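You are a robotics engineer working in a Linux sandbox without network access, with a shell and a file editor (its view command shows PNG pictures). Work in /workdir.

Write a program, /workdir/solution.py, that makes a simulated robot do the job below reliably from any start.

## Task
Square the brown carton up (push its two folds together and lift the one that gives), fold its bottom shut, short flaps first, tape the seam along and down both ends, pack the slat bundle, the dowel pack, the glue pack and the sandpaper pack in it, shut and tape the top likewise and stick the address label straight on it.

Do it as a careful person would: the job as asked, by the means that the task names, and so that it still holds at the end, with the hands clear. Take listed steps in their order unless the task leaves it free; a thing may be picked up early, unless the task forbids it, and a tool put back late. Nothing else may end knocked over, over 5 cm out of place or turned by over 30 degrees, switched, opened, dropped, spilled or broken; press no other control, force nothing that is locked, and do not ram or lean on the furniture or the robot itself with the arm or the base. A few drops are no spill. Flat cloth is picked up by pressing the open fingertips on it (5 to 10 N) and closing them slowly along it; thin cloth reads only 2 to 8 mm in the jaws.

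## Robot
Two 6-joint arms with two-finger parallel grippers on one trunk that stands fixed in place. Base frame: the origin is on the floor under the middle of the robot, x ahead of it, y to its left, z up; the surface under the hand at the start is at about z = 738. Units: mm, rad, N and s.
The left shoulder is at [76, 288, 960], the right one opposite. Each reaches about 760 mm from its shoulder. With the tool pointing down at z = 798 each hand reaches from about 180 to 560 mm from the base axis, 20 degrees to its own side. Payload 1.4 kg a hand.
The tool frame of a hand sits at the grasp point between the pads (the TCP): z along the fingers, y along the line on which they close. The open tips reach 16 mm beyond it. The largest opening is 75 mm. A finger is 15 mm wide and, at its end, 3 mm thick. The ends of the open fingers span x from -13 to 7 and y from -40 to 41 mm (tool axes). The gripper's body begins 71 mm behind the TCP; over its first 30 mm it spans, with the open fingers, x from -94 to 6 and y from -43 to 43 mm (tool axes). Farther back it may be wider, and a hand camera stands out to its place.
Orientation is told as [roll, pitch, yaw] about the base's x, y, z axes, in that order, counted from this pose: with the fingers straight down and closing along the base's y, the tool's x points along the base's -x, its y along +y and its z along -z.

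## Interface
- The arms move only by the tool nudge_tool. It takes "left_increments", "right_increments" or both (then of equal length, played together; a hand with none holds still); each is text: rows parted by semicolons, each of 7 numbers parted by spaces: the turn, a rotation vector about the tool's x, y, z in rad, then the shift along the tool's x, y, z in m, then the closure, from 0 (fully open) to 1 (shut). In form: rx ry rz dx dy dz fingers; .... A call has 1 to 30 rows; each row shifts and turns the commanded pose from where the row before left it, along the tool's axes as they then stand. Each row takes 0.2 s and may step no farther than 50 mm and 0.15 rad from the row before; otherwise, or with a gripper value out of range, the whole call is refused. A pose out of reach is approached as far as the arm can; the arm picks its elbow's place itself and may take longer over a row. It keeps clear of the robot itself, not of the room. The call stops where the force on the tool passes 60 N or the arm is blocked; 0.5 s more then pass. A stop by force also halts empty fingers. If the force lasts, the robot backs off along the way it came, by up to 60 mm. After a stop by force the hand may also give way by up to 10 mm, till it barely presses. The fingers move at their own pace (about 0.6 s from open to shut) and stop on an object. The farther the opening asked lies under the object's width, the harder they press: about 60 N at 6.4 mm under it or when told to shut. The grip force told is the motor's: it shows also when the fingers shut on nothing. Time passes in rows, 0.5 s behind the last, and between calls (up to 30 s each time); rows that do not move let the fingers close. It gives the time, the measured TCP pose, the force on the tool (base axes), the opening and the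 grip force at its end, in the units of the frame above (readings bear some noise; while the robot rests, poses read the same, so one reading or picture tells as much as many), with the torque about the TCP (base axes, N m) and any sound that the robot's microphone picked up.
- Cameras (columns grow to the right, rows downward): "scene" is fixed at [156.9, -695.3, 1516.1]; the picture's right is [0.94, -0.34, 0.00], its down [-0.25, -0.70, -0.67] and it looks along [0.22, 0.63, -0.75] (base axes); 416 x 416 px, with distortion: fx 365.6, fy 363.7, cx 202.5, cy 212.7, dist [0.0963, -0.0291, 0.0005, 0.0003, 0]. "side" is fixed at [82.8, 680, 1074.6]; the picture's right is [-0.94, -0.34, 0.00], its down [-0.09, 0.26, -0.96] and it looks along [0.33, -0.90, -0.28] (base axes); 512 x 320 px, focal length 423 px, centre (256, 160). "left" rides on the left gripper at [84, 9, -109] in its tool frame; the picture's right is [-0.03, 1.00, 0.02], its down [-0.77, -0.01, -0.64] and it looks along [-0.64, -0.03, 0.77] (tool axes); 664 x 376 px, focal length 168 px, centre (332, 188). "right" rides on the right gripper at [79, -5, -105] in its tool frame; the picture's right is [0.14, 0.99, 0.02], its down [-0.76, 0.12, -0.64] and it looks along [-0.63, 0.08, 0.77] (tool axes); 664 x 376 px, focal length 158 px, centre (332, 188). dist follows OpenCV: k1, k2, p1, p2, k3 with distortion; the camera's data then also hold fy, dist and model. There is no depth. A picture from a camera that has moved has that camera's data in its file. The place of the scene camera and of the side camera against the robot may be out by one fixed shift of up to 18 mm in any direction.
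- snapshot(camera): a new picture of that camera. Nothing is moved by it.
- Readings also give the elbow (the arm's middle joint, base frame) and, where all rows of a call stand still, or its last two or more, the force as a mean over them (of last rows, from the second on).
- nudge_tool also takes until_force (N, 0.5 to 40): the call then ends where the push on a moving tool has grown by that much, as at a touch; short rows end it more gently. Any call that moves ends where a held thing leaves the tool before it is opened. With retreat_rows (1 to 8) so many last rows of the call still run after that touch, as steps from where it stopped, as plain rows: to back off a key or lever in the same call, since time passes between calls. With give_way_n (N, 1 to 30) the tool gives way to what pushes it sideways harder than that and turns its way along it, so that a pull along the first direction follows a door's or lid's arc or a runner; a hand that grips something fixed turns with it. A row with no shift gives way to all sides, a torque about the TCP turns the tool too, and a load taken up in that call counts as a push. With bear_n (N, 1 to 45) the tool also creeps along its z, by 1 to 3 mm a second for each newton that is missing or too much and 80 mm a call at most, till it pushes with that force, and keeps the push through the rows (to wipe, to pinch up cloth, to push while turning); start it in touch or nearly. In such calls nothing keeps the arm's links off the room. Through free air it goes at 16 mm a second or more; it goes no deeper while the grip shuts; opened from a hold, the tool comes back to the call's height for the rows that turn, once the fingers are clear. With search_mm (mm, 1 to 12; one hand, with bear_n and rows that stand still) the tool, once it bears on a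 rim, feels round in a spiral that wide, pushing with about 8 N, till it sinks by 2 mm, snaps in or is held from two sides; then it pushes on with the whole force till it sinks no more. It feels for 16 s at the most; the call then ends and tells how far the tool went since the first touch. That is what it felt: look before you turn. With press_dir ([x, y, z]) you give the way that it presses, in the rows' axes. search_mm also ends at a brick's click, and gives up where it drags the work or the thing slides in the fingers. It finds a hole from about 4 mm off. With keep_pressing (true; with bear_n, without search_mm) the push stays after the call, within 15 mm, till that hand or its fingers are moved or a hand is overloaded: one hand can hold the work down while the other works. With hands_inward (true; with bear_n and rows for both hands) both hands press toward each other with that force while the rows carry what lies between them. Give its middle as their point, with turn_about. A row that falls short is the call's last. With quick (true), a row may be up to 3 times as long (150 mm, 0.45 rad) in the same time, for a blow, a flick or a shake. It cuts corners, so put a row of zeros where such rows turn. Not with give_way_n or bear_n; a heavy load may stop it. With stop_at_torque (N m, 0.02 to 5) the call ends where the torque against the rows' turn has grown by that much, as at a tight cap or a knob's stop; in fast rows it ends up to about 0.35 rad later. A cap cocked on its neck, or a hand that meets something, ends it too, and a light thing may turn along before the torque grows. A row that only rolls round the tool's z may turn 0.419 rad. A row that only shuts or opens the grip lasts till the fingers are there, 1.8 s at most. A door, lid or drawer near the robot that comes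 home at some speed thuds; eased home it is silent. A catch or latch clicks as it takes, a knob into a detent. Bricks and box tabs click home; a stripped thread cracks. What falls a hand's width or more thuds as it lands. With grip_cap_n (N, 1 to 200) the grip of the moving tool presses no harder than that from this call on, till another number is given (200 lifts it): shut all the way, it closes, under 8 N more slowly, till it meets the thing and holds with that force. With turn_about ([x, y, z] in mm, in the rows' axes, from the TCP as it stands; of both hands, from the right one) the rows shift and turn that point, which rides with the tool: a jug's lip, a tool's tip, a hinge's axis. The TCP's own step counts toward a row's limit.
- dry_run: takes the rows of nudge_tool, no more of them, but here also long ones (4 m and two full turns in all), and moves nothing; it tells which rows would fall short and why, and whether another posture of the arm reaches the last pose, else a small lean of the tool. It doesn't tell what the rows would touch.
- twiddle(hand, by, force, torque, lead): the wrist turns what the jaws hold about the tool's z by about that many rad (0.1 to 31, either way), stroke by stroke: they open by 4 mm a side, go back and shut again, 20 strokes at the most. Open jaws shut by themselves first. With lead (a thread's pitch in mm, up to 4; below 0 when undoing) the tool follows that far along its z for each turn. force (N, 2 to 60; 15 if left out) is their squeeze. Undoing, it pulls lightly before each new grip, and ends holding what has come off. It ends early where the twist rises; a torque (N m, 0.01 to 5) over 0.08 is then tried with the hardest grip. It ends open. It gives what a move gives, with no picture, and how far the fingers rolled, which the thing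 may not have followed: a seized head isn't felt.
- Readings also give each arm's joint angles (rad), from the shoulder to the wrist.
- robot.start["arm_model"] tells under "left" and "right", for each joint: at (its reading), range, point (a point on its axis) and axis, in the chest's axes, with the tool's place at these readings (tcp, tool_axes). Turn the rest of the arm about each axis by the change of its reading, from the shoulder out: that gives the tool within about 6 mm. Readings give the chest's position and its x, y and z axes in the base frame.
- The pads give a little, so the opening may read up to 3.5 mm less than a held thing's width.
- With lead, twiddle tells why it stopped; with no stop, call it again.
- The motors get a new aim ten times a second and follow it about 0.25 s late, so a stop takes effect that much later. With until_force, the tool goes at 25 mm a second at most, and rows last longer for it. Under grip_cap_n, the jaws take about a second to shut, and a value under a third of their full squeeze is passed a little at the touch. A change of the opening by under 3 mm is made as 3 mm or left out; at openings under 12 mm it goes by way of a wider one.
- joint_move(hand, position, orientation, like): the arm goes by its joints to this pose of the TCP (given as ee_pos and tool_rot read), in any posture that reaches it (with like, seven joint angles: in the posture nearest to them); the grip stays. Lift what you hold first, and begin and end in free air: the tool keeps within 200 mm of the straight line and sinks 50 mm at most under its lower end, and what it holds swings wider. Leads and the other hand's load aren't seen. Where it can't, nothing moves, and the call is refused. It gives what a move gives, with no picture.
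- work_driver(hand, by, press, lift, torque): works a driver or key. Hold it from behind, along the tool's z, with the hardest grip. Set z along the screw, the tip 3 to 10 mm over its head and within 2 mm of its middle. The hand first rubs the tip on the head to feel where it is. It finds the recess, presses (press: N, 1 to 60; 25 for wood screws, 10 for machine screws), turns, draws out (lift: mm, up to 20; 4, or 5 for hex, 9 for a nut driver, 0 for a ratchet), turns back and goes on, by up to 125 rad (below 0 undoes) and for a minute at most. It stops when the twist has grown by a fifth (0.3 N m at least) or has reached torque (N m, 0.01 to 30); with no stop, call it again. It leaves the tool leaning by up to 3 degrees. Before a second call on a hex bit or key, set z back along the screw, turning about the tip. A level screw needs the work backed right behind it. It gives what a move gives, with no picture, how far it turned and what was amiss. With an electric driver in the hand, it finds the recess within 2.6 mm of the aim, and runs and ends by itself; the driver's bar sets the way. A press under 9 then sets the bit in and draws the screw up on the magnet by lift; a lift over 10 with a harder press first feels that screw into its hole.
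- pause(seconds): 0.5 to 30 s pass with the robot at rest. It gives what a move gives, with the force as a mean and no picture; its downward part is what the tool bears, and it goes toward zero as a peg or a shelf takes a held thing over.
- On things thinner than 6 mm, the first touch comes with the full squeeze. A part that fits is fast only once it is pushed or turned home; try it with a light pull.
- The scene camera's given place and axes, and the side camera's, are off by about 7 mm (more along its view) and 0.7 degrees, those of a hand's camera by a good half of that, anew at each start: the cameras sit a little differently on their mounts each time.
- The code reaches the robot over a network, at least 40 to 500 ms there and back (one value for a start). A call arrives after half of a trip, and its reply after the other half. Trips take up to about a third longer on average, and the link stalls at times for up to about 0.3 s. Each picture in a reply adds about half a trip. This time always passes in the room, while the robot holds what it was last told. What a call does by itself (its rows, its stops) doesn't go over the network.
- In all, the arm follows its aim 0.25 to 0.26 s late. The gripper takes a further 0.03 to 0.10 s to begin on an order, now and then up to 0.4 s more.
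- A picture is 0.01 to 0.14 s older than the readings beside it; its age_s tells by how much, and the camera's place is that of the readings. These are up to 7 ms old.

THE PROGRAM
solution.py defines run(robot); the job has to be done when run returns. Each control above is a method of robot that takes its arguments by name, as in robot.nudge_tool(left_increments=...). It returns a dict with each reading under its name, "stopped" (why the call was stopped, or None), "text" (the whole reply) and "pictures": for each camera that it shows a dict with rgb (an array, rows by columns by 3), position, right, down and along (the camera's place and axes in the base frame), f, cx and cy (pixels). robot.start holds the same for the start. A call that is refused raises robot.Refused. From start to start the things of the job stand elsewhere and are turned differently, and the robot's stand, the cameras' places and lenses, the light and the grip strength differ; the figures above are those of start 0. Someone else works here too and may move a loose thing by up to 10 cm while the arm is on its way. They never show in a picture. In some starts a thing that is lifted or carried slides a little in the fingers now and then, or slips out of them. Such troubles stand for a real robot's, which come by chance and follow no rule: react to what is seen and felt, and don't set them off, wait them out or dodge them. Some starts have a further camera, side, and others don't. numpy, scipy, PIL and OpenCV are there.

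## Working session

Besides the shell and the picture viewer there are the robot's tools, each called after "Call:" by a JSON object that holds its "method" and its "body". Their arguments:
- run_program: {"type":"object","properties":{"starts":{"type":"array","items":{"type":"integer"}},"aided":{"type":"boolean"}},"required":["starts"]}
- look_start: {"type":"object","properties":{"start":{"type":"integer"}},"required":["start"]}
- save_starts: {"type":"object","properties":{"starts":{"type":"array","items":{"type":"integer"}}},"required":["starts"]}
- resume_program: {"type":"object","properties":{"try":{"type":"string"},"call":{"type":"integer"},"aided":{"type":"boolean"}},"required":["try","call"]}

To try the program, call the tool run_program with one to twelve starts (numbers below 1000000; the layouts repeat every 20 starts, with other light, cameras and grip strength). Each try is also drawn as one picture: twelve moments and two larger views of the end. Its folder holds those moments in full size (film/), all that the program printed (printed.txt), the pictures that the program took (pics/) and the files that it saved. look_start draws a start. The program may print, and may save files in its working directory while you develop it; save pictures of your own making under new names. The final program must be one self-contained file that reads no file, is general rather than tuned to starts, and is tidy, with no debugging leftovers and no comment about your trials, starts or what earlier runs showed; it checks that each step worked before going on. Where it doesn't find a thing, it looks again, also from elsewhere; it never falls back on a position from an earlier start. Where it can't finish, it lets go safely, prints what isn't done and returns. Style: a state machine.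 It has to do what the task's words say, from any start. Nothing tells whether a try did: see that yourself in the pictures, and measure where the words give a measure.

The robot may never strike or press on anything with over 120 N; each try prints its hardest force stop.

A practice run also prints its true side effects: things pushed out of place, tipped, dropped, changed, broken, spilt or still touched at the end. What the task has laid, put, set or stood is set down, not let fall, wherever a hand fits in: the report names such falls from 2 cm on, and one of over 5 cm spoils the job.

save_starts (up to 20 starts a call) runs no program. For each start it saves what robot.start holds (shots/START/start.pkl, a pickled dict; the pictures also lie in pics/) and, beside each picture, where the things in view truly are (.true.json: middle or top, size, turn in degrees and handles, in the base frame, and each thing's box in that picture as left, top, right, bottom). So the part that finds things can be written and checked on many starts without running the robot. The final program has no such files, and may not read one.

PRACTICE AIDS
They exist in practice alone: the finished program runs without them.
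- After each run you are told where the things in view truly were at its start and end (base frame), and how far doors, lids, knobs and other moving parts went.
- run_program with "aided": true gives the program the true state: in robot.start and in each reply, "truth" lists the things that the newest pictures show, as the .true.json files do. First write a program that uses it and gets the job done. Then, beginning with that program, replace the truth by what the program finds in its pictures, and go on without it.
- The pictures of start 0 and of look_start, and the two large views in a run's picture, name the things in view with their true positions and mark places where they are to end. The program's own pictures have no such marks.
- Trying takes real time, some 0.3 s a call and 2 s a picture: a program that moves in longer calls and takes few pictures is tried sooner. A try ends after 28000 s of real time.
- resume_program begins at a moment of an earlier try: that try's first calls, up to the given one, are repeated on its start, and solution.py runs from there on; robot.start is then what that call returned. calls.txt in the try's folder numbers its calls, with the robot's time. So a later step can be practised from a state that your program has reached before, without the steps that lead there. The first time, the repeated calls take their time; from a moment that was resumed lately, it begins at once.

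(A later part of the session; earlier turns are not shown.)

```bash
cd /workdir/dev; cat bench.py
```

```text
# ---------------------------------------------------------------- what is known of the bench, and skills for working at it
HOME = vec(-0.3, 0.0, 1.5, 1.2, 1.7, -0.2)
ASIDE = vec(-0.9, 0.0, 1.6, 1.2, 2.2, -0.2)
SURVEY = [HOME, (0.1, 0.5, 1.9, 1.3, 0.9, 1.1), (-0.5, 0.2, 2.2, 0.3, 1.1, 1.9), (0.1, 0.2, 2.3, -0.2, 1.3, 1.9),
          (0.5, 0.5, 1.4, 1.4, 2.1, 1.1), (-0.7, -0.1, 1.7, 1.3, 1.8, -0.4), (0.3, 0.6, 1.7, 1.1, 2.5, -1.6),
          (0.0, 0.2, 2.3, 1.0, 2.4, -1.8), (0.7, 0.1, 2.2, 1.4, 1.6, -1.8)]
HEADINGS = {"tape gun": range(-90, 91, 10), "flat carton": range(-132, -47, 6), "label": range(-40, 41, 10),
            "leaflet": range(-21, 22, 3)}
GUN_BALLS = vec((-140, -17, 0, 18), (-110, -17, 0, 18), (-80, -17, 0, 18), (140, -49, 14, 15), (140, -49, -14, 15),
                (128, -20, 16, 10), (128, -20, -16, 10), (100, -25, -12, 17),
                *[(35 + 30 * math.cos(a), 9 + 30 * math.sin(a), 0, 29) for a in np.radians(range(0, 360, 60))])
GUN_WEIGHT, GUN_CENTRE = 4.5, vec(15, -5, 0)
GRAIN_DEPTH = 1.0                       # mm by which the table's grain seems to lie under its top
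NEAR = 18.0                             # mm by which a thing may be off its expected place without a new plan


def balls_in_hand(thing, grip):
    """Balls that cover a held thing, in tool axes."""
    if thing.name == "tape gun":
        balls = GUN_BALLS
    else:
        (length, width), radius = thing.half[:2] - thing.half[2], thing.half[2]
        balls = vec(*[(x, y, 0, radius) for x in np.linspace(-length, length, 5) for y in (-width, width)])
    return np.column_stack([apply(inverse(grip), balls[:, :3]), balls[:, 3]])


def pack_grips(pack):
    """Tool poses in a pack's axes that take it by its width, and how much each is liked."""
    grips, liking = [], []
    alongs = (0, -20, 20, -38, 38) if pack.half[0] > 80 else (0,)
    for along, pitch, roll, flip in itertools.product(alongs, (0, -15, 15, 30, 42, -30), (0, -12, 12), (0, 1)):
        R = placed(along, 0, 0, math.pi * flip) @ about(0, rad(roll)) @ about(1, -rad(pitch)) @ frame((0, 0, 0), DOWN)
        lowest = apply(R, [(x, y, 16) for x in (-13, 7) for y in (-35, 35)])[:, 2].min()
        grips.append(shifted(R, -2 * R[:3, 0] * EX + EZ * (max(5 - pack.half[2], pack.half[2] - 24) - lowest)))
        liking.append(-abs(pitch) / 8 - abs(roll) - abs(along) / 8)
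    return np.array(grips), np.array(liking)


def pinches(half_width, depth):
    """Tool poses that pinch a sheet near its edge (x is the sheet's normal, z points over the edge)."""
    grips = []
    for slant, along, flip in itertools.product(np.radians(range(-90, 91, 15)), np.linspace(-half_width, half_width, 7), (1, -1)):
        fingers = vec(0, -math.sin(slant), -math.cos(slant))
        grip = frame((0, along, depth), aim(fingers, flip * np.cross(EX, fingers)))
        body = np.column_stack([apply(grip, HAND_BALLS[:, :3]), HAND_BALLS[:, 3]])
        if gap_to_box(body, frame((0, 0, depth - 100)), vec(0, half_width + 15, 114)).min() > 3:
            grips.append(grip)
    return np.array(grips)


def above(hand, T, rise):
    """Tool poses over these. High up, the arm gets there only with the fingers leaning outward."""
    foot = placed(*np.moveaxis(T[..., :3, 3], -1, 0), np.arctan2(T[..., 1, 3] - 300 * SIDE[hand], T[..., 0, 3] - 60))
    along_jaws = rise * EZ - min(rise, 115) * T[..., 2:3, 1] * T[..., :3, 1]
    return shifted(foot @ about(1, -rad(max(rise - 115, 0) / 6)) @ inverse(foot) @ T, along_jaws)


def drawn_back(T, distance=55):
    return T @ placed(0, 0, -distance)


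class Bench:
    def __init__(self, robot):
        self.arms = Arms(robot)
        self.table, self.floor = None, 740.0
        self.things, self.packed, self.lost = {}, [], []
        self.carton = self.last_seen = None
        self.clarity = 0.55             # how well the carton has fitted its pictures of late
        self.held = {}                  # hand: the thing and the tool's pose in its axes

    # ------------------------------------------------------------ room to move
    def around(self, *without):
        """Boxes for the table, the walls behind and beside it, and the things on it but the carton."""
        skipped = [*without, *self.packed, *(thing for thing, _ in self.held.values())]
        boxes = [(self.table, TABLE_HALF * (3, 3, 1)), (self.table @ frame(TABLE_HALF * (2, 0, 0)), TABLE_HALF * (1, 3, 20)),
                 (self.table @ frame(TABLE_HALF * (0, -2.05, 0)), TABLE_HALF * (3, 1, 20))]
        return boxes + [box for thing in self.things.values() if thing not in skipped for box in thing.boxes()]

    def scene(self, *without):
        return self.around(*without) + self.carton.boxes()

    def on_table(self, points, margin=0.0):
        return covered(points, [(self.table, TABLE_HALF)], -margin)

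    def plan(self, options, scenes, purpose):
        """The way for each hand that works. A hand that doesn't is taken out of the other's way."""
        score, ways = choose(options, scenes)
        if score < ENOUGH:
            raise Trouble(f"there is no room to {purpose}")
        for hand, way in ways.items():
            if OTHER[hand] not in ways:
                q = np.vstack([self.arms.joints(hand), joints_for(hand, options[hand].poses[way])[0]])
                self.make_way(OTHER[hand], arm_balls(hand, np.linspace(q[:-1], q[1:], 3).reshape(-1, 6), 40).reshape(1, -1, 4),
                              scenes[len(scenes) // 2] + scenes[-1])
        return ways

    def handiest(self, options, scenes):
        return max(options, key=lambda h: rate(h, options[h], scenes).max())

    def make_way(self, hand, balls, boxes):
        own = self.arms.balls(hand)
        if (gap_between(own, balls)[0] < 70 or gap_to_boxes(own, boxes)[0] < 30) and not len(self.arms.carried[hand]):
            self.take_view(hand, self.carton.pose()[:3, 3], avoid=balls, boxes=boxes)

    def go(self, goals):
        """Takes the hands to free poses, one after the other."""
        arms = self.arms
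        room = {h: arm_balls(h, joints_for(h, T)[0], arms.width(h), arms.carried[h]) for h, T in goals.items()}
        gap = lambda h: gap_between(room[h], arms.balls(OTHER[h]))[0]
        order = sorted(goals, key=gap, reverse=True)
        if gap(order[0]) < 15 or not arms.route(order[0], goals[order[0]], self.scene()):
            arms.travel(OTHER[order[0]], tool_pose(OTHER[order[0]], ASIDE), self.scene())
        for hand in order:
            arms.travel(hand, goals[hand], self.scene())

    def back_off(self, hand):
        """Draws a hand away from whatever it is close to."""
        T = self.arms.pose(hand)
        ways = np.array([unit(d) for d in itertools.product((-1, 0, 1), (-1, 0, 1), (0, 1, 3)) if any(d)] + [-T[:3, 2]])
        poses = shifted(T, ways[:, None] * vec(20, 40, 60)[:, None])
        q, margin = joints_for(hand, poses)
        balls = arm_balls(hand, q.reshape(-1, 6), self.arms.width(hand), self.arms.carried[hand])
        gaps = np.min([gap_to_self(hand, balls), gap_between(balls, self.arms.balls(OTHER[hand])),
                       gap_to_boxes(balls, self.scene())], 0).reshape(-1, 3)
        merit = np.minimum(gaps, 30).sum(1) - 15 * ways @ T[:3, 2] + 2000 * np.minimum(margin.min(1) - 0.04, 0)
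        self.arms.move({hand: [T, poses[merit.argmax(), -1]]}, step=15)

    # ------------------------------------------------------------ looking
    def take_stock(self, views):
        """Learns the arms' errors, the table and where everything lies from views of the whole table."""
        errors, height, _ = calibrate(views, self.arms.errors, self.floor, [match_marks], (20, 20, 8, 8, 3, 3, 1.5, 1.5, 1, 1))
        errors, height, _ = calibrate(views, errors, height, [match_grain], (6, 3, 2, 1, 1, 1))
        flat = self.find_all(views, find_table(views, height), ["tape gun", "flat carton"])["flat carton"]
        for tolerances in ((4, 2, 1, 1), (1, 0.5, 0.5, 0.5)):
            errors, height, share = calibrate(views, errors, height, [match_marks, match_grain], tolerances, flat.boxes())
        if share < 0.4:
            raise Trouble("the views of the table don't agree")
        height += GRAIN_DEPTH
        self.table, self.floor = find_table(views, height), height
        self.things = self.find_all(views, self.table, KINDS)
        self.arms.errors = errors
        self.arms.aimed = {h: self.arms.pose(h) for h in HANDS}
        self.carton = self.last_seen = Carton(0, 0, height, 0, SQUARE, rad(88)).moved(self.things.pop("flat carton").pose)

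    @staticmethod
    def find_all(views, table, names):
        """Finds the things one by one; of the packs, which are much alike, always the clearest first."""
        found, (ahead, aside, _) = {}, apply(inverse(table), MAP).transpose(2, 0, 1)
        while len(found) < len(names):
            waiting = [Thing(name) for name in names if name not in found]
            sightings = [(thing, thing.search(views, table, [box for other in found.values() for box in other.boxes()],
                                              {"leaflet": ahead > 0, "label": aside < 150}.get(thing.name, True),
                                              yaw_of(table) + np.radians(HEADINGS.get(thing.name, range(0, 180, 12)))))
                         for thing in (waiting if waiting[0].name in PACKS else waiting[:1])]
            thing, sighting = max(sightings, key=lambda s: s[1][2])
            thing.pose, thing.half, thing.clarity = sighting
            if thing.clarity < 0.1:
                raise Trouble(f"the {thing.name} isn't found")
            found[thing.name] = thing
        return found

    def take_view(self, hand, target, distances=(290, 400), avoid=None, boxes=(), unlike=(), facing=EZ):
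        """Takes a hand to where its camera sees the target's face, from another side than the cameras at unlike."""
        poses = viewpoints(target, distances)
        scores, q = rate(hand, Options(poses[:, None], self.arms.width(hand), touching=0), [self.around()]), joints_for(hand, poses)[0]
        poses, q = poses[scores >= 20], q[scores >= 20]
        if not len(q):
            raise Trouble(f"the {hand} camera can't get a view")
        balls, sights = arm_balls(hand, q, self.arms.width(hand)), (poses @ CAMERA)[:, :3, 3] - target
        others = [self.arms.balls(OTHER[hand])] + ([] if avoid is None else [avoid])
        gap = np.min([gap_between(balls, b) - 35 for b in others] + [gap_to_boxes(balls, [*self.scene(), *boxes])], 0)
        merit = np.minimum(gap, 40) - 2 * np.abs(q - self.arms.joints(hand)).max(1) + np.minimum(SIDE[hand] * poses[:, 1, 3] - 100, 0) / 12
        sights /= np.linalg.norm(sights, axis=1, keepdims=True)
        merit += 80 * np.minimum(sights @ facing, 0.5)
        for eye in unlike:
            merit -= 20 * np.maximum(sights @ unit(eye - target), 0.3)
        self.arms.travel(hand, poses[merit.argmax()] if gap[merit.argmax()] > 5 else tool_pose(hand, ASIDE), self.scene())

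    def views_of(self, target, hands, distances=(290, 400), views=()):
        """These views and one more from each of the hands, each from another side."""
        views = list(views)
        for hand in hands:
            if not len(self.arms.carried[hand]):
                self.take_view(hand, target, distances, unlike=[view.pose[:3, 3] for view in views])
                views.append(self.arms.look(hand))
        return views

    def see_carton(self, views, reach=10, tries=0, least=0.55):
        guesses = [self.carton]
        if reach > 100:
            guesses += [self.carton._replace(pitch=pitch, yaw=self.carton.yaw + rad(turned), shear=0.0)
                        for pitch, turned in ((0.0, 0), (0.0, 90), (SQUARE, 0), (SQUARE, 180))]
        fits = [guess.fit(views, reach, tries) for guess in guesses]
        if tries:
            fits.append(self.last_seen.fit(views, reach, tries // 2))
        carton, fit = max(fits, key=lambda found: found[1] + 0.04 * (found is fits[0]))
        NOTE.append("q%.2f" % fit)
        if fit < least * self.clarity:
            return False
        self.carton = self.last_seen = carton
        self.clarity = np.clip(0.7 * self.clarity + 0.3 * fit, 0.4, 0.7)
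        return True

    def inspect(self):
        """Looks the carton over from two sides, and from more, and farther afield, if that leaves doubt."""
        views = []
        for distances, *search in (((290, 400), 30, 8, 0.75), ((330, 460), 80, 30, 0.65), ((380, 520), 130, 25, 0.5)):
            views = self.views_of(self.carton.pose()[:3, 3], HANDS, distances, views)
            if self.see_carton(views, *search):
                return
        raise Trouble("the carton isn't found")

    def glance(self):
        """Looks at the carton from where the hands are, just before they touch it."""
        before = self.carton.pose()
        if not self.see_carton([self.arms.look(h) for h in HANDS]) or apart(before, self.carton.pose()) > NEAR:
            raise Moved("the carton has moved")

    def see_thing(self, thing, views, reach):
        others = [box for other in self.things.values() if other is not thing for box in other.boxes()] + [self.footprint(self.carton)]
        yaws = yaw_of(thing.pose) + np.radians(range(-84, 85, 12) if thing.name in PACKS else range(-50, 51, 10))
        pose, half, fit = thing.fit(views, self.floor, *thing.pose[:2, 3], yaw_of(thing.pose))
        if fit < 0.7 * thing.clarity:
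            pose, half, fit = thing.search(views, self.table, others, np.linalg.norm(MAP[..., :2] - thing.pose[:2, 3], axis=-1) < reach, yaws)
        NOTE.append("fit %.2f/%.2f" % (fit, thing.clarity))
        if fit > 0.55 * thing.clarity:
            thing.pose, thing.half = pose, half
        return fit > 0.55 * thing.clarity

    def examine(self, thing):
        """Finds a thing again from close by, or else from farther off."""
        hand, views = "left" if thing.pose[1, 3] > 0 else "right", []
        for distances, reach in (((200, 330), 130), ((300, 450), 250), ((350, 520), 700)):
            views = self.views_of(thing.pose[:3, 3], [hand] * 2, distances, views)
            if self.see_thing(thing, views, reach):
                return
        raise Trouble(f"the {thing.name} isn't found")

    def check_on(self, thing, hand):
        """Looks at a thing from over it, just before the hand touches it."""
        before = thing.pose
        if not self.see_thing(thing, [self.arms.look(hand)], 130) or apart(before, thing.pose) > NEAR:
            thing.pose = before
            self.examine(thing)
            raise Moved(f"the {thing.name} has moved")

    @staticmethod
    def footprint(carton, margin=0.0):
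        lying = carton.pitch > 1
        return carton.place(), vec(124 + 87 * abs(math.sin(carton.shear)), 136 if lying else 89, 0) + margin

    # ------------------------------------------------------------ pushing with the fingertips
    def plan_touch(self, points, scenes, purpose, turns=None):
        """How to turn the shut hands so that their fingertips can go through these points."""
        turns = turns or {h: TURNS for h in points}
        ways = self.plan({h: Options(tips_at(points[h], turns[h])) for h in points}, scenes, purpose)
        for hand in points:
            self.arms.grip(hand, 0)
        return {h: turns[h][way] for h, way in ways.items()}

    @staticmethod
    def touching(hand, R, point, force=(0, 0, 0)):
        return leaning(hand, frame(point - R @ TIP, R), force, TIP)

    @staticmethod
    def shove_options(start, goal, contacts, steepness):
        """For fingertips that push a thing along; a contact is a point of its side and the way out from there."""
        stages = [(start, 22, 50), (start, 18, 0), (blend(start, goal, 0.5), 8, 0), (goal, 8, 0), (goal, 22, 50)]
        options = {}
        for h, (point, out) in contacts.items():
            turns = TURNS[(TURNS[:, 2, 2] < -steepness) & ((TURNS[:, :, 2] @ stages[2][0][:3, :3] @ out < 0.01) | (len(contacts) == 1))]
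            options[h] = Options(tips_at([apply(T, point + gap * out + up * EZ) for T, gap, up in stages], turns), liking=-10 * turns[:, 2, 2])
        return options, [stage[0] for stage in stages]

    def feel_table(self, poses):
        """Lowers the fingertips to the table; poses gives each hand's pose at a height. Tells the heights at which they touch."""
        heights = {h: -9.0 for h in HANDS}
        for _ in range(2):
            self.arms.move({h: poses(h, heights[h] - 2) for h in HANDS}, step=10, rows=2)
            heights = {h: self.arms.tip(h)[2] - self.floor for h in HANDS}
        if max(heights.values()) > 12:
            raise Trouble("the fingers have come down on something")
        return heights

    def shove(self, start, goal, contacts, steepness, clamp, scene_at, check):
        """Pushes a thing along with fingertips. With a clamping force they go right down to the table."""
        options, stages = self.shove_options(start, goal, contacts, steepness)
        ways = self.plan(options, [scene_at(T) for T in stages], "push it along")

        def pose(hand, T, gap, up=0.0, force=0.0):
            point, out = contacts[hand]
            tip = apply(T, point + gap * out + (up + table[hand]) * EZ)
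            return self.touching(hand, options[hand].poses[ways[hand], 0, :3, :3], tip, -force * T[:3, :3] @ out)

        table = {h: 0.0 for h in HANDS}
        for hand in contacts:
            self.arms.grip(hand, 0)
        self.go({h: pose(h, start, 22, 50) for h in contacts})
        start = check()
        self.arms.move({h: pose(h, start, 18, 25) for h in contacts}, step=10)
        if clamp:
            table = self.feel_table(lambda h, up: pose(h, start, 18, up))
        way = [blend(start, goal, s) for s in np.linspace(0, 1 + 8 / apart(start, goal), 12)]
        for steps in ([(start, 18), (start, 3), *[(T, 3, 0, clamp) for T in way]], [(goal, 3), (goal, 18), (goal, 22, 50)]):
            self.arms.move({h: [pose(h, *step) for step in steps] for h in contacts}, step=10)

    def slide_carton(self, goal):
        """Slides the flat carton between two fingertips at its folds, or turns the shut one by its long walls."""
        carton, start = self.carton, self.carton.place()
        if carton.pitch:
            choices = [{h: (vec(-SIDE[h] * 204, ahead, 0.5), -SIDE[h] * EX) for h in HANDS} for ahead in (0, 35, -35, 70, -70, 100, 115)]
        else:
            way, height = np.sign(wrap(yaw_of(goal) - carton.yaw)), top_of(carton)[2, 3] - self.floor - 25
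            choices = [{h: (s * SIDE[h] * point + height * EZ, s * SIDE[h] * out) for h in HANDS} for s in (1, -1)
                       for point, out in ((vec(-80 * way, 89, 0), EY), (vec(124, 55 * way, 0), EX))]
        scene_at = lambda T: self.around() + carton.moved(T).boxes()

        def rating(contacts):
            options, stages = self.shove_options(start, goal, contacts, 0.7)
            return min(choose(options, [scene_at(T) for T in stages])[0], 20)

        def check():
            self.glance()
            return self.carton.place()

        self.shove(start, goal, max(choices, key=rating), 0.7, 4.0 if carton.pitch else 0.0, scene_at, check)
        self.carton = self.carton.moved(goal)
        self.inspect()

    # ------------------------------------------------------------ picking up and putting down
    def carry_options(self, thing, grips, liking, goals, rise):
        """For each hand, every grip with every goal: over the thing, at it, over the goal and at that."""
        last = (goals[:, None] @ grips).reshape(-1, 4, 4)
        first, liking = np.tile(thing.pose @ grips, (len(goals), 1, 1)), np.broadcast_to(liking, (len(goals), len(grips))).ravel()
        return {h: Options(np.stack([above(h, first, 55), first, above(h, last, rise), last], 1), self.jaws_for(thing) - 8, liking=liking)
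                for h in HANDS}

    @staticmethod
    def width_of(thing):
        return 2 * (GUN_HANDLE[1] if thing.name == "tape gun" else thing.half)[1]

    def jaws_for(self, thing):
        return min(self.width_of(thing) + 26, WIDEST)

    def holds(self, hand):
        return hand in self.held and abs(self.arms.width(hand) - self.width_of(self.held[hand][0])) < 10

    def pick(self, thing, hand, grip, rise):
        arms = self.arms
        arms.grip(hand, self.jaws_for(thing))
        self.go({hand: shifted(thing.pose @ grip, 55 * EZ)})
        self.check_on(thing, hand)
        arms.move({hand: [shifted(thing.pose @ grip, up * EZ) for up in (45, 0)]}, step=12)
        arms.grip(hand, 0, 200 if thing.name == "tape gun" else 22)
        grip = inverse(thing.pose) @ blend(thing.pose @ grip, arms.pose(hand), 0.5)
        self.held[hand], arms.carried[hand] = (thing, grip), balls_in_hand(thing, grip)
        if thing.name == "tape gun":
            arms.weight[hand] = GUN_WEIGHT, apply(inverse(grip), GUN_CENTRE)
        if self.holds(hand):
            arms.move({hand: shifted(thing.pose @ grip, rise * EZ)}, step=12)
        if not self.holds(hand):
            raise Trouble(f"the {thing.name} isn't in the hand")

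    def put_down(self, hand, goal, rise=55):
        """Lowers the held thing, which hangs over its goal, and lets go of it."""
        arms, (thing, grip) = self.arms, self.held[hand]
        if self.holds(hand):
            arms.move({hand: [above(hand, goal @ grip, up) for up in (min(rise, 115), 10, -3)]}, step=15, rows=3)
        if not self.holds(hand):
            raise Trouble(f"the {thing.name} has slipped out")
        arms.weight[hand] = 0.0, TIP
        arms.move({hand: shifted(goal @ grip, -3 * EZ)}, rows=3)
        arms.grip(hand, min(arms.width(hand) + 14, WIDEST))
        self.forget_load(hand)
        thing.pose = goal
        arms.move({hand: [above(hand, goal @ grip, up) for up in (np.clip(rise, 55, 115), max(rise, 55))]}, step=20)

    def forget_load(self, hand):
        del self.held[hand]
        self.arms.carried[hand], self.arms.weight[hand] = NO_BALLS, (0.0, TIP)

    def is_free(self, thing, poses, zones=(), margin=22.0):
        """Whether the thing would lie on the table at these poses, off all other things and out of the zones."""
        boxes = thing.boxes(np.eye(4))
        spread = np.stack(np.meshgrid(np.linspace(-1, 1, 5), (-1, 1), 0), -1).reshape(-1, 3)
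        rim = np.vstack([apply(part, spread * half) for part, half in boxes])
        points = rim @ poses[..., :3, :3].swapaxes(-1, -2) + poses[..., None, :3, 3]
        others = [box for other in self.things.values() if other is not thing for box in other.boxes()] + [self.footprint(self.carton)]
        borne = self.on_table(points[..., len(spread) * (len(boxes) > 1):, :], margin)
        return borne.all(-1) & ~(covered(points, others, margin) | covered(points, zones)).any(-1)
```

```bash
cd /workdir/dev; cat arms.py; cat things.py; cat fake.py fk.sh mk.sh
```

```text
# ---------------------------------------------------------------- moving the arms
TIP = vec(-3, 0, 16)                    # the end of the shut fingers, in tool axes
CAMERA = frame((82, 0, -107), aim((-0.64, 0, 0.77), EY))
WIDEST = 75.0


class Trouble(Exception):
    """A step didn't work."""


class Moved(Trouble):
    """A thing isn't where it was when the step was planned."""


class Arms:
    """Both arms. Poses are true ones: the errors of the motors' readings are taken out here."""

    def __init__(self, robot):
        self.robot, self.reading = robot, robot.start
        self.errors = {h: 0 * ERROR_SPREAD for h in HANDS}
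        self.opening = {h: WIDEST for h in HANDS}
        self.carried = {h: NO_BALLS for h in HANDS}
        self.weight = {h: (0.0, TIP) for h in HANDS}
        self.command = {h: self.read_pose(h) for h in HANDS}
        self.aimed = {h: self.pose(h) for h in HANDS}

    def read_pose(self, hand):
        return frame(self.reading[hand + "_ee_pos"], Rotation.from_euler("xyz", self.reading[hand + "_tool_rot"]).as_matrix() @ DOWN)

    def read_joints(self, hand):
        return np.delete(self.reading[hand + "_joint angles"], 2)

    def joints(self, hand):
        q = self.read_joints(hand)
        strain = np.clip(q - joints_for(hand, self.command[hand])[0], -0.5, 0.5)
        return q + sag(q) + self.errors[hand][:6] + JOINT_FLEX * JOINT_STIFFNESS * strain

    def pose(self, hand):
        return shifted(tool_pose(hand, self.joints(hand)), self.errors[hand][12:])

    def tip(self, hand):
        return apply(self.pose(hand), TIP)

    def width(self, hand):
        return self.reading[hand + "_gripper_width"]

    def force(self, hand):
        return vec(*self.reading[hand + "_force"])

    def balls(self, hand):
        return arm_balls(hand, self.joints(hand), self.width(hand), self.carried[hand]) + (*self.errors[hand][12:], 0)

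    def motor_pose(self, hand, T):
        """What the motors are told so that the loaded arm comes to a true pose."""
        q = joints_for(hand, shifted(T, -self.errors[hand][12:]))[0]
        weight, centre = self.weight[hand]
        if weight:
            q = q + jacobian(hand, q, centre)[2] * weight * (1 / JOINT_STIFFNESS + JOINT_FLEX)
        return tool_pose(hand, np.clip(q - sag(q) - self.errors[hand][:6], JOINT_LOW + (0, 0, 0.3, 0.02, 0, 0.02), JOINT_HIGH - 0.02))

    def move(self, paths, step=30.0, rows=1):
        """Moves the hands together through their poses, by at most step mm in a row."""
        paths = {h: np.reshape(path, (-1, 4, 4)) for h, path in paths.items()}
        tracks = {h: [self.command[h]] for h in paths}
        for i in range(max(map(len, paths.values()))):
            legs = {h: (tracks[h][-1], self.motor_pose(h, path[min(i, len(path) - 1)])) for h, path in paths.items()}
            changes = [inverse(A) @ B for A, B in legs.values()]
            n = math.ceil(max([rows] + [np.linalg.norm(D[:3, 3]) / step for D in changes]
                              + [np.linalg.norm(to_rotvec(D[:3, :3])) / 0.13 for D in changes]))
            for h, (A, B) in legs.items():
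                tracks[h] += [blend(A, B, (k + 1) / n) for k in range(n)]
        self.aimed.update({h: path[-1] for h, path in paths.items()})
        for first in range(0, len(tracks[h]) - 1, 30):
            self.play({h: track[first:first + 31] for h, track in tracks.items()})

    def play(self, tracks, **settings):
        rows = {}
        for h, track in tracks.items():
            changes = [inverse(A) @ B for A, B in zip(track, track[1:])]
            rows[h + "_increments"] = ";".join(" ".join(f"{v:.7f}" for v in (
                *to_rotvec(D[:3, :3]), *D[:3, 3] / 1000, 1 - self.opening[h] / WIDEST)) for D in changes)
        try:
            self.reading = self.robot.nudge_tool(**rows, **settings)
        except self.robot.Refused as refusal:
            raise Trouble(f"the move is refused: {refusal}") from refusal
        self.command.update({h: track[-1] for h, track in tracks.items()})
        if self.reading["stopped"] or "out of reach" in self.reading["text"]:
            for h in tracks:
                self.command[h] = self.read_pose(h)
                self.aimed[h] = self.pose(h)
            raise Trouble(f"the move ended early: {self.reading['stopped'] or 'out of reach'}")

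    def grip(self, hand, opening, force=200):
        if opening != self.opening[hand]:
            self.opening[hand] = opening
            self.play({hand: [self.command[hand]] * 3}, grip_cap_n=force)

    def wait(self, seconds):
        self.reading = self.robot.pause(seconds=seconds)

    def route(self, hand, goal, boxes, alone=False):
        """Poses that lead to a goal, clear of the boxes and of the other arm; None if there is no way."""
        other = self.balls(OTHER[hand])

        def gap(q):
            balls = arm_balls(hand, q, self.width(hand), self.carried[hand])
            return np.min([gap_to_self(hand, balls), gap_between(balls, other) + (1000 if alone else -10), gap_to_boxes(balls, boxes)], 0)

        ends = joints_for(hand, self.aimed[hand])[0], joints_for(hand, goal)[0]
        path = find_path(*ends, gap, 35.0) or find_path(*ends, gap, 20.0)
        if path is None:
            return None
        way = np.r_[0, np.cumsum(np.abs(np.diff(path, axis=0) * (1.4, 1.4, 1.2, 1, 1, 1)).max(1) + 1e-9)]
        shares = np.linspace(0, way[-1], int(way[-1] / 0.085) + 2)[1:]
        return [tool_pose(hand, q) for q in np.column_stack([np.interp(shares, way, angles) for angles in np.transpose(path)])]

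    def travel(self, hand, goal, boxes):
        path = self.route(hand, goal, boxes)
        if not path:
            raise Trouble(f"the {hand} arm finds no free way")
        self.move({hand: path}, step=45)
        if np.linalg.norm(self.tip(hand) - apply(goal, TIP)) > 30:
            raise Trouble(f"the {hand} arm met something on its way")

    def look(self, hand):
        picture = self.robot.snapshot(camera=hand)["pictures"][hand]
        view = View(hand, picture, self.read_pose(hand), {h: self.joints(h) - self.errors[h][:6] for h in HANDS},
                    {h: self.width(h) for h in HANDS})
        return view.place(self.errors, self.carried)


# ---------------------------------------------------------------- the table and the things on it
TABLE_HALF = vec(372, 675, 50)
PACKS = ("slat bundle", "sandpaper pack", "glue pack", "dowel pack")
KINDS = {  # half sizes, the share by which they vary, and the colours (red, green, blue) that set it off
    "tape gun": ((153, 62, 29), 0, (1, -0.5, -0.5)),
    "flat carton": ((205, 135.5, 5.5), 0, (0.7, 0.9, -1)),
    "label": ((57, 38, 38), 0, (0.3, 0.3, 0)),
    "leaflet": ((30, 210, 1), 0, (0, 0.5, 0.5)),
    "dowel pack": ((42, 23.5, 16), 0.04, (-2, 2, 0)),
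    "sandpaper pack": ((49.5, 25.5, 12), 0.04, (1, 0.2, -1)),
    "slat bundle": ((100, 22.5, 11.5), 0.01, (-0.4, 0.2, 1)),
    "glue pack": ((54.5, 20, 17), 0.04, (-0.8, -0.2, 1.6)),
}
GUN_HANDLE = (placed(-91, -17.5, 0), vec(60, 11, 15))
LEAFLET = (placed(65, 0, 131) @ about(1, rad(35.5)), vec(2, 210, 163))
LABEL = (placed(0, 0, 38), vec(57, 38, 0.2))
FEEDER = (placed(27, 0, 0), vec(59, 60, 37))
LOOKS = {"tape gun": [GUN_HANDLE] + [(placed(35, 9, 0, rad(30 * k)), vec(52.5, 14.2, 24)) for k in range(6)],
         "leaflet": [LEAFLET], "label": [LABEL]}
BULK = {"tape gun": [GUN_HANDLE, (placed(35, 9, 0), vec(50, 50, 29)), (placed(112, -28, 0, rad(-30)), vec(48, 22, 29))],
        "leaflet": [(placed(90, 0, 0), vec(120, 235, 3)), LEAFLET], "label": [(placed(14, 0, 0), vec(71, 60, 39))]}


def find_table(views, height):
    """The table as a box. Its edges are lines at its height on which the views agree."""
    slopes, count = 0.0, 1.0
    for view in views:
        pixels = view.project(MAP + (0, 0, height))
        seen = cv2.erode(np.uint8(view.shows(pixels)), np.ones((7, 7)))[..., None, None]
        slopes, count = slopes + seen * np.stack(np.gradient(cv2.GaussianBlur(view.colours(pixels), (0, 0), 1.5), axis=(0, 1)), -1), count + seen

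    def best_place(yaw):
        axes = about(2, yaw)[:2, :2]
        steep = np.linalg.norm(slopes.reshape(-1, 3, 2) @ axes, axis=1)
        votes, places = np.maximum(steep - 2 * steep[:, ::-1], 0) / (steep.sum(1, keepdims=True) + 0.02), MAP[..., :2].reshape(-1, 2) @ axes
        score, middle = 0.0, []
        for axis, middles in enumerate((np.arange(380, 720, 4), np.arange(-300, 200, 4))):
            counts, bins = np.histogram(places[:, axis], 600, (-1200, 1200), weights=votes[:, axis])
            lines = np.convolve(counts, (-1, -1, -1, -1, 0, 1, 2, 2, 2, 1, 0, -1, -1, -1, -1), "same")
            both = sum(np.interp(middles + s * TABLE_HALF[axis], bins[1:] - 2, lines) for s in (1, -1))
            score, middle = score + both.max(), middle + [middles[both.argmax()]]
        return score, *(axes @ middle), height, yaw

    guesses = [place[1:] for place in sorted(map(best_place, np.radians(range(-45, 46))))[-12:]]
    top = Shape(lambda rows: (placed(*rows.T)[:, None], np.tile(TABLE_HALF * (1, 1, 0.01), (len(rows), 1, 1))), guesses[0], (0, 0, 0), 40, False)
    rows = [top.settle(guess, (15, 15, 0, 0.02), views, (5, 2.5)) for guess in guesses]
    return placed(*rows[top.evidence(rows, views, 6.0)[0].argmax()]) @ placed(0, 0, -TABLE_HALF[2])


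class Thing:
    """Something that stands on the table; its pose is that of its middle. The label's is half way up its feeder."""

    def __init__(self, name):
        self.name, self.half, self.tint = name, vec(*KINDS[name][0]), vec(*KINDS[name][2])
        self.pose, self.clarity = None, 0.0

    def boxes(self, pose=None):
        pose = self.pose if pose is None else pose
        return [Solid(pose @ part, half) for part, half in BULK.get(self.name, [(np.eye(4), self.half)])]

    def looks(self, rows):
        """Its boxes for rows of x, y, the table's height, yaw and scale."""
        poses = placed(rows[:, 0], rows[:, 1], rows[:, 2] + rows[:, 4] * self.half[2], rows[:, 3])[:, None]
        parts, halves = map(np.array, zip(*LOOKS.get(self.name, [(np.eye(4), self.half)])))
        return poses @ parts, rows[:, None, 4:] * halves

    def fit(self, views, height, x, y, yaw):
        """Fits its shape near a place, and at first sight its size too; gives its pose, half sizes and how well it fits."""
        size, guess = self.half.max(), (x, y, height, yaw, 1)
        shape = Shape(self.looks, guess, 2 * self.tint, 10 if size < 200 else 16, self.name in PACKS)
        spread = 8 + size / 12, 8 + size / 12, 1.5, 0.03 + 10 / size, 0 if self.clarity else KINDS[self.name][1]
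        values = shape.settle(guess, spread, views, (4.5, 3, 2, 1.4, 1))
        x, y, _, yaw, scale = values
        total, seen = shape.evidence([values], views, 3.0)[:, 0]
        return placed(x, y, height + scale * self.half[2], yaw), scale * self.half, total / (seen + 8)

    def search(self, views, table, others, allowed, yaws):
        """Looks for it on a map of the table and fits its shape where it may be."""
        height = table[2, 3] + TABLE_HALF[2]
        colours, seen = colour_map(views, height + self.half[2] * (2 if self.name == "label" else 1.3))
        valid = seen & covered(MAP, [(table, TABLE_HALF)], -4) & ~covered(MAP, others, 8)
        plan = {"tape gun": LOOKS["tape gun"], "leaflet": BULK["leaflet"][:1]}.get(self.name, [(np.eye(4), self.half)])
        found = []
        for *place, contrast in itertools.islice(spots(plan, colours @ self.tint, valid, allowed, yaws), 5):
            pose, _, fit = self.fit(views, height, *place)
            if not covered(pose[:3, 3], others):
                found.append((fit * contrast, *pose[:2, 3], yaw_of(pose)))
        return self.fit(views, height, *max(found)[1:]) if found else (None, self.half, 0.0)
"""kinematic stand-in: fake.py LAYOUT...  -> /tmp/fake/N/out.txt"""
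import os; os.environ['OMP_NUM_THREADS']=os.environ['OPENBLAS_NUM_THREADS']='1'
import sys,pickle,importlib.util
sys.path.insert(0,'/workdir/dev')
from kin import *
from multiprocessing import Pool
class Fake:
    class Refused(Exception): pass
    def __init__(s,i):
        s.layout=i; s.start=pickle.load(open(f'/workdir/shots/{i}/start.pkl','rb')); s.start.pop('pictures')
        s.T={h:frame(s.start[h+'_ee_pos'],Rotation.from_euler('xyz',s.start[h+'_tool_rot']).as_matrix()@DOWN) for h in HANDS}
    def rep(s,text=''):
        r=dict(s.start); r['text']=text
        for h in HANDS:
            q=joints_for(h,s.T[h])[0]; w,c=s.job.arms.weight[h]
            if w: q=q-jacobian(h,q-jacobian(h,q,c)[2]*w/JOINT_STIFFNESS,c)[2]*w/JOINT_STIFFNESS
            T=tool_pose(h,q); r[h+'_ee_pos']=list(T[:3,3]); r[h+'_tool_rot']=list(Rotation.from_matrix(T[:3,:3]@DOWN).as_euler('xyz')); r[h+'_joint angles']=list(np.insert(q,2,0))
        return r
    def nudge_tool(s,**k):
        text=''; f=sys._getframe(); L={}
        while f: L[f.f_code.co_name]=f.f_locals; f=f.f_back
        for h in HANDS:
            for row in (k.get(h+'_increments') or '').split(';'):
                if row:
                    v=np.array(row.split(),float); s.T[h]=s.T[h]@frame(v[3:6]*1000,from_rotvec(v[:3])); q,m=joints_for(h,s.T[h])
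                    assert np.linalg.norm(v[3:6])<.05 and np.linalg.norm(v[:3])<.15 and 0<=v[6]<=1
                    if m<.025: text='!! limit %s %s'%(h,np.round(q,2).tolist())
                    if 'grip' in L: s.start[h+'_gripper_width']=max(75*(1-v[6]),s.job.width_of(L['pick']['thing']) if 'pick' in L else 2.6 if 'pinch' in L else 0)
        r=s.rep(text)
        if 'raise_to' in L: r['right_force']=[0,-9,0]; r.update({k:v for k,v in s.last.items() if k.startswith('left')})
        s.last=r; return r
    def pause(s,seconds): return s.rep()
def one(i):
    d='/tmp/fake/%d'%i; os.makedirs(d,exist_ok=True); os.chdir(d); cv2.setNumThreads(1)
    sp=importlib.util.spec_from_file_location('sol','/workdir/solution.py'); m=importlib.util.module_from_spec(sp); sp.loader.exec_module(m); m.TROUBLES=1
    lean=m.leaning; m.print=lambda *a:None
    def leaning(h,T,*a,**k):
        q,mg=joints_for(h,lean(h,T,*a,**k))
        if mg<.02 and sys._getframe(2).f_code.co_name!='raise_to': m.LOG('!! limit',h,np.round(q,2).tolist())
        return T
    m.leaning=leaning
    m.run(Fake(i)); t=open('out.txt').read(); L=t.split('\n')
    print(i,[l for l in L if l.startswith('==')][-1],'lim',t.count('!!'),[l.strip()[-110:] for l in L[-7:] if l.strip(' ~^')] if 'CRASH' in t else L[-2][:170],flush=True)
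if __name__=='__main__': Pool(2,maxtasksperchild=1).map(one,[int(a) for a in sys.argv[1:]] or range(20),1)
#!/bin/bash
cd /workdir/dev; python3 fake.py $* | grep -v 'lim 0 DONE'; cat /tmp/fake/*/out.txt | grep ' plan ' | sed -E 's/.*plan //; s/ [lr] az.*//' | awk '{v=$NF; $NF=""; n[$0]++; if(!($0 in m)||v<m[$0])m[$0]=v} END{for(k in n)printf "%s%d/%d; ", k,n[k],m[k]}'
#!/bin/bash
# mk.sh ["python settings"]  -> development build
cd /workdir/dev; cat kin.py body.py sight.py find.py things.py carton.py arms.py plan.py bench.py job.py hook.py > ../solution.py; [ -f extra.py ] && cat extra.py >> ../solution.py; echo "$1" >> ../solution.py; python3 -m py_compile ../solution.py
```

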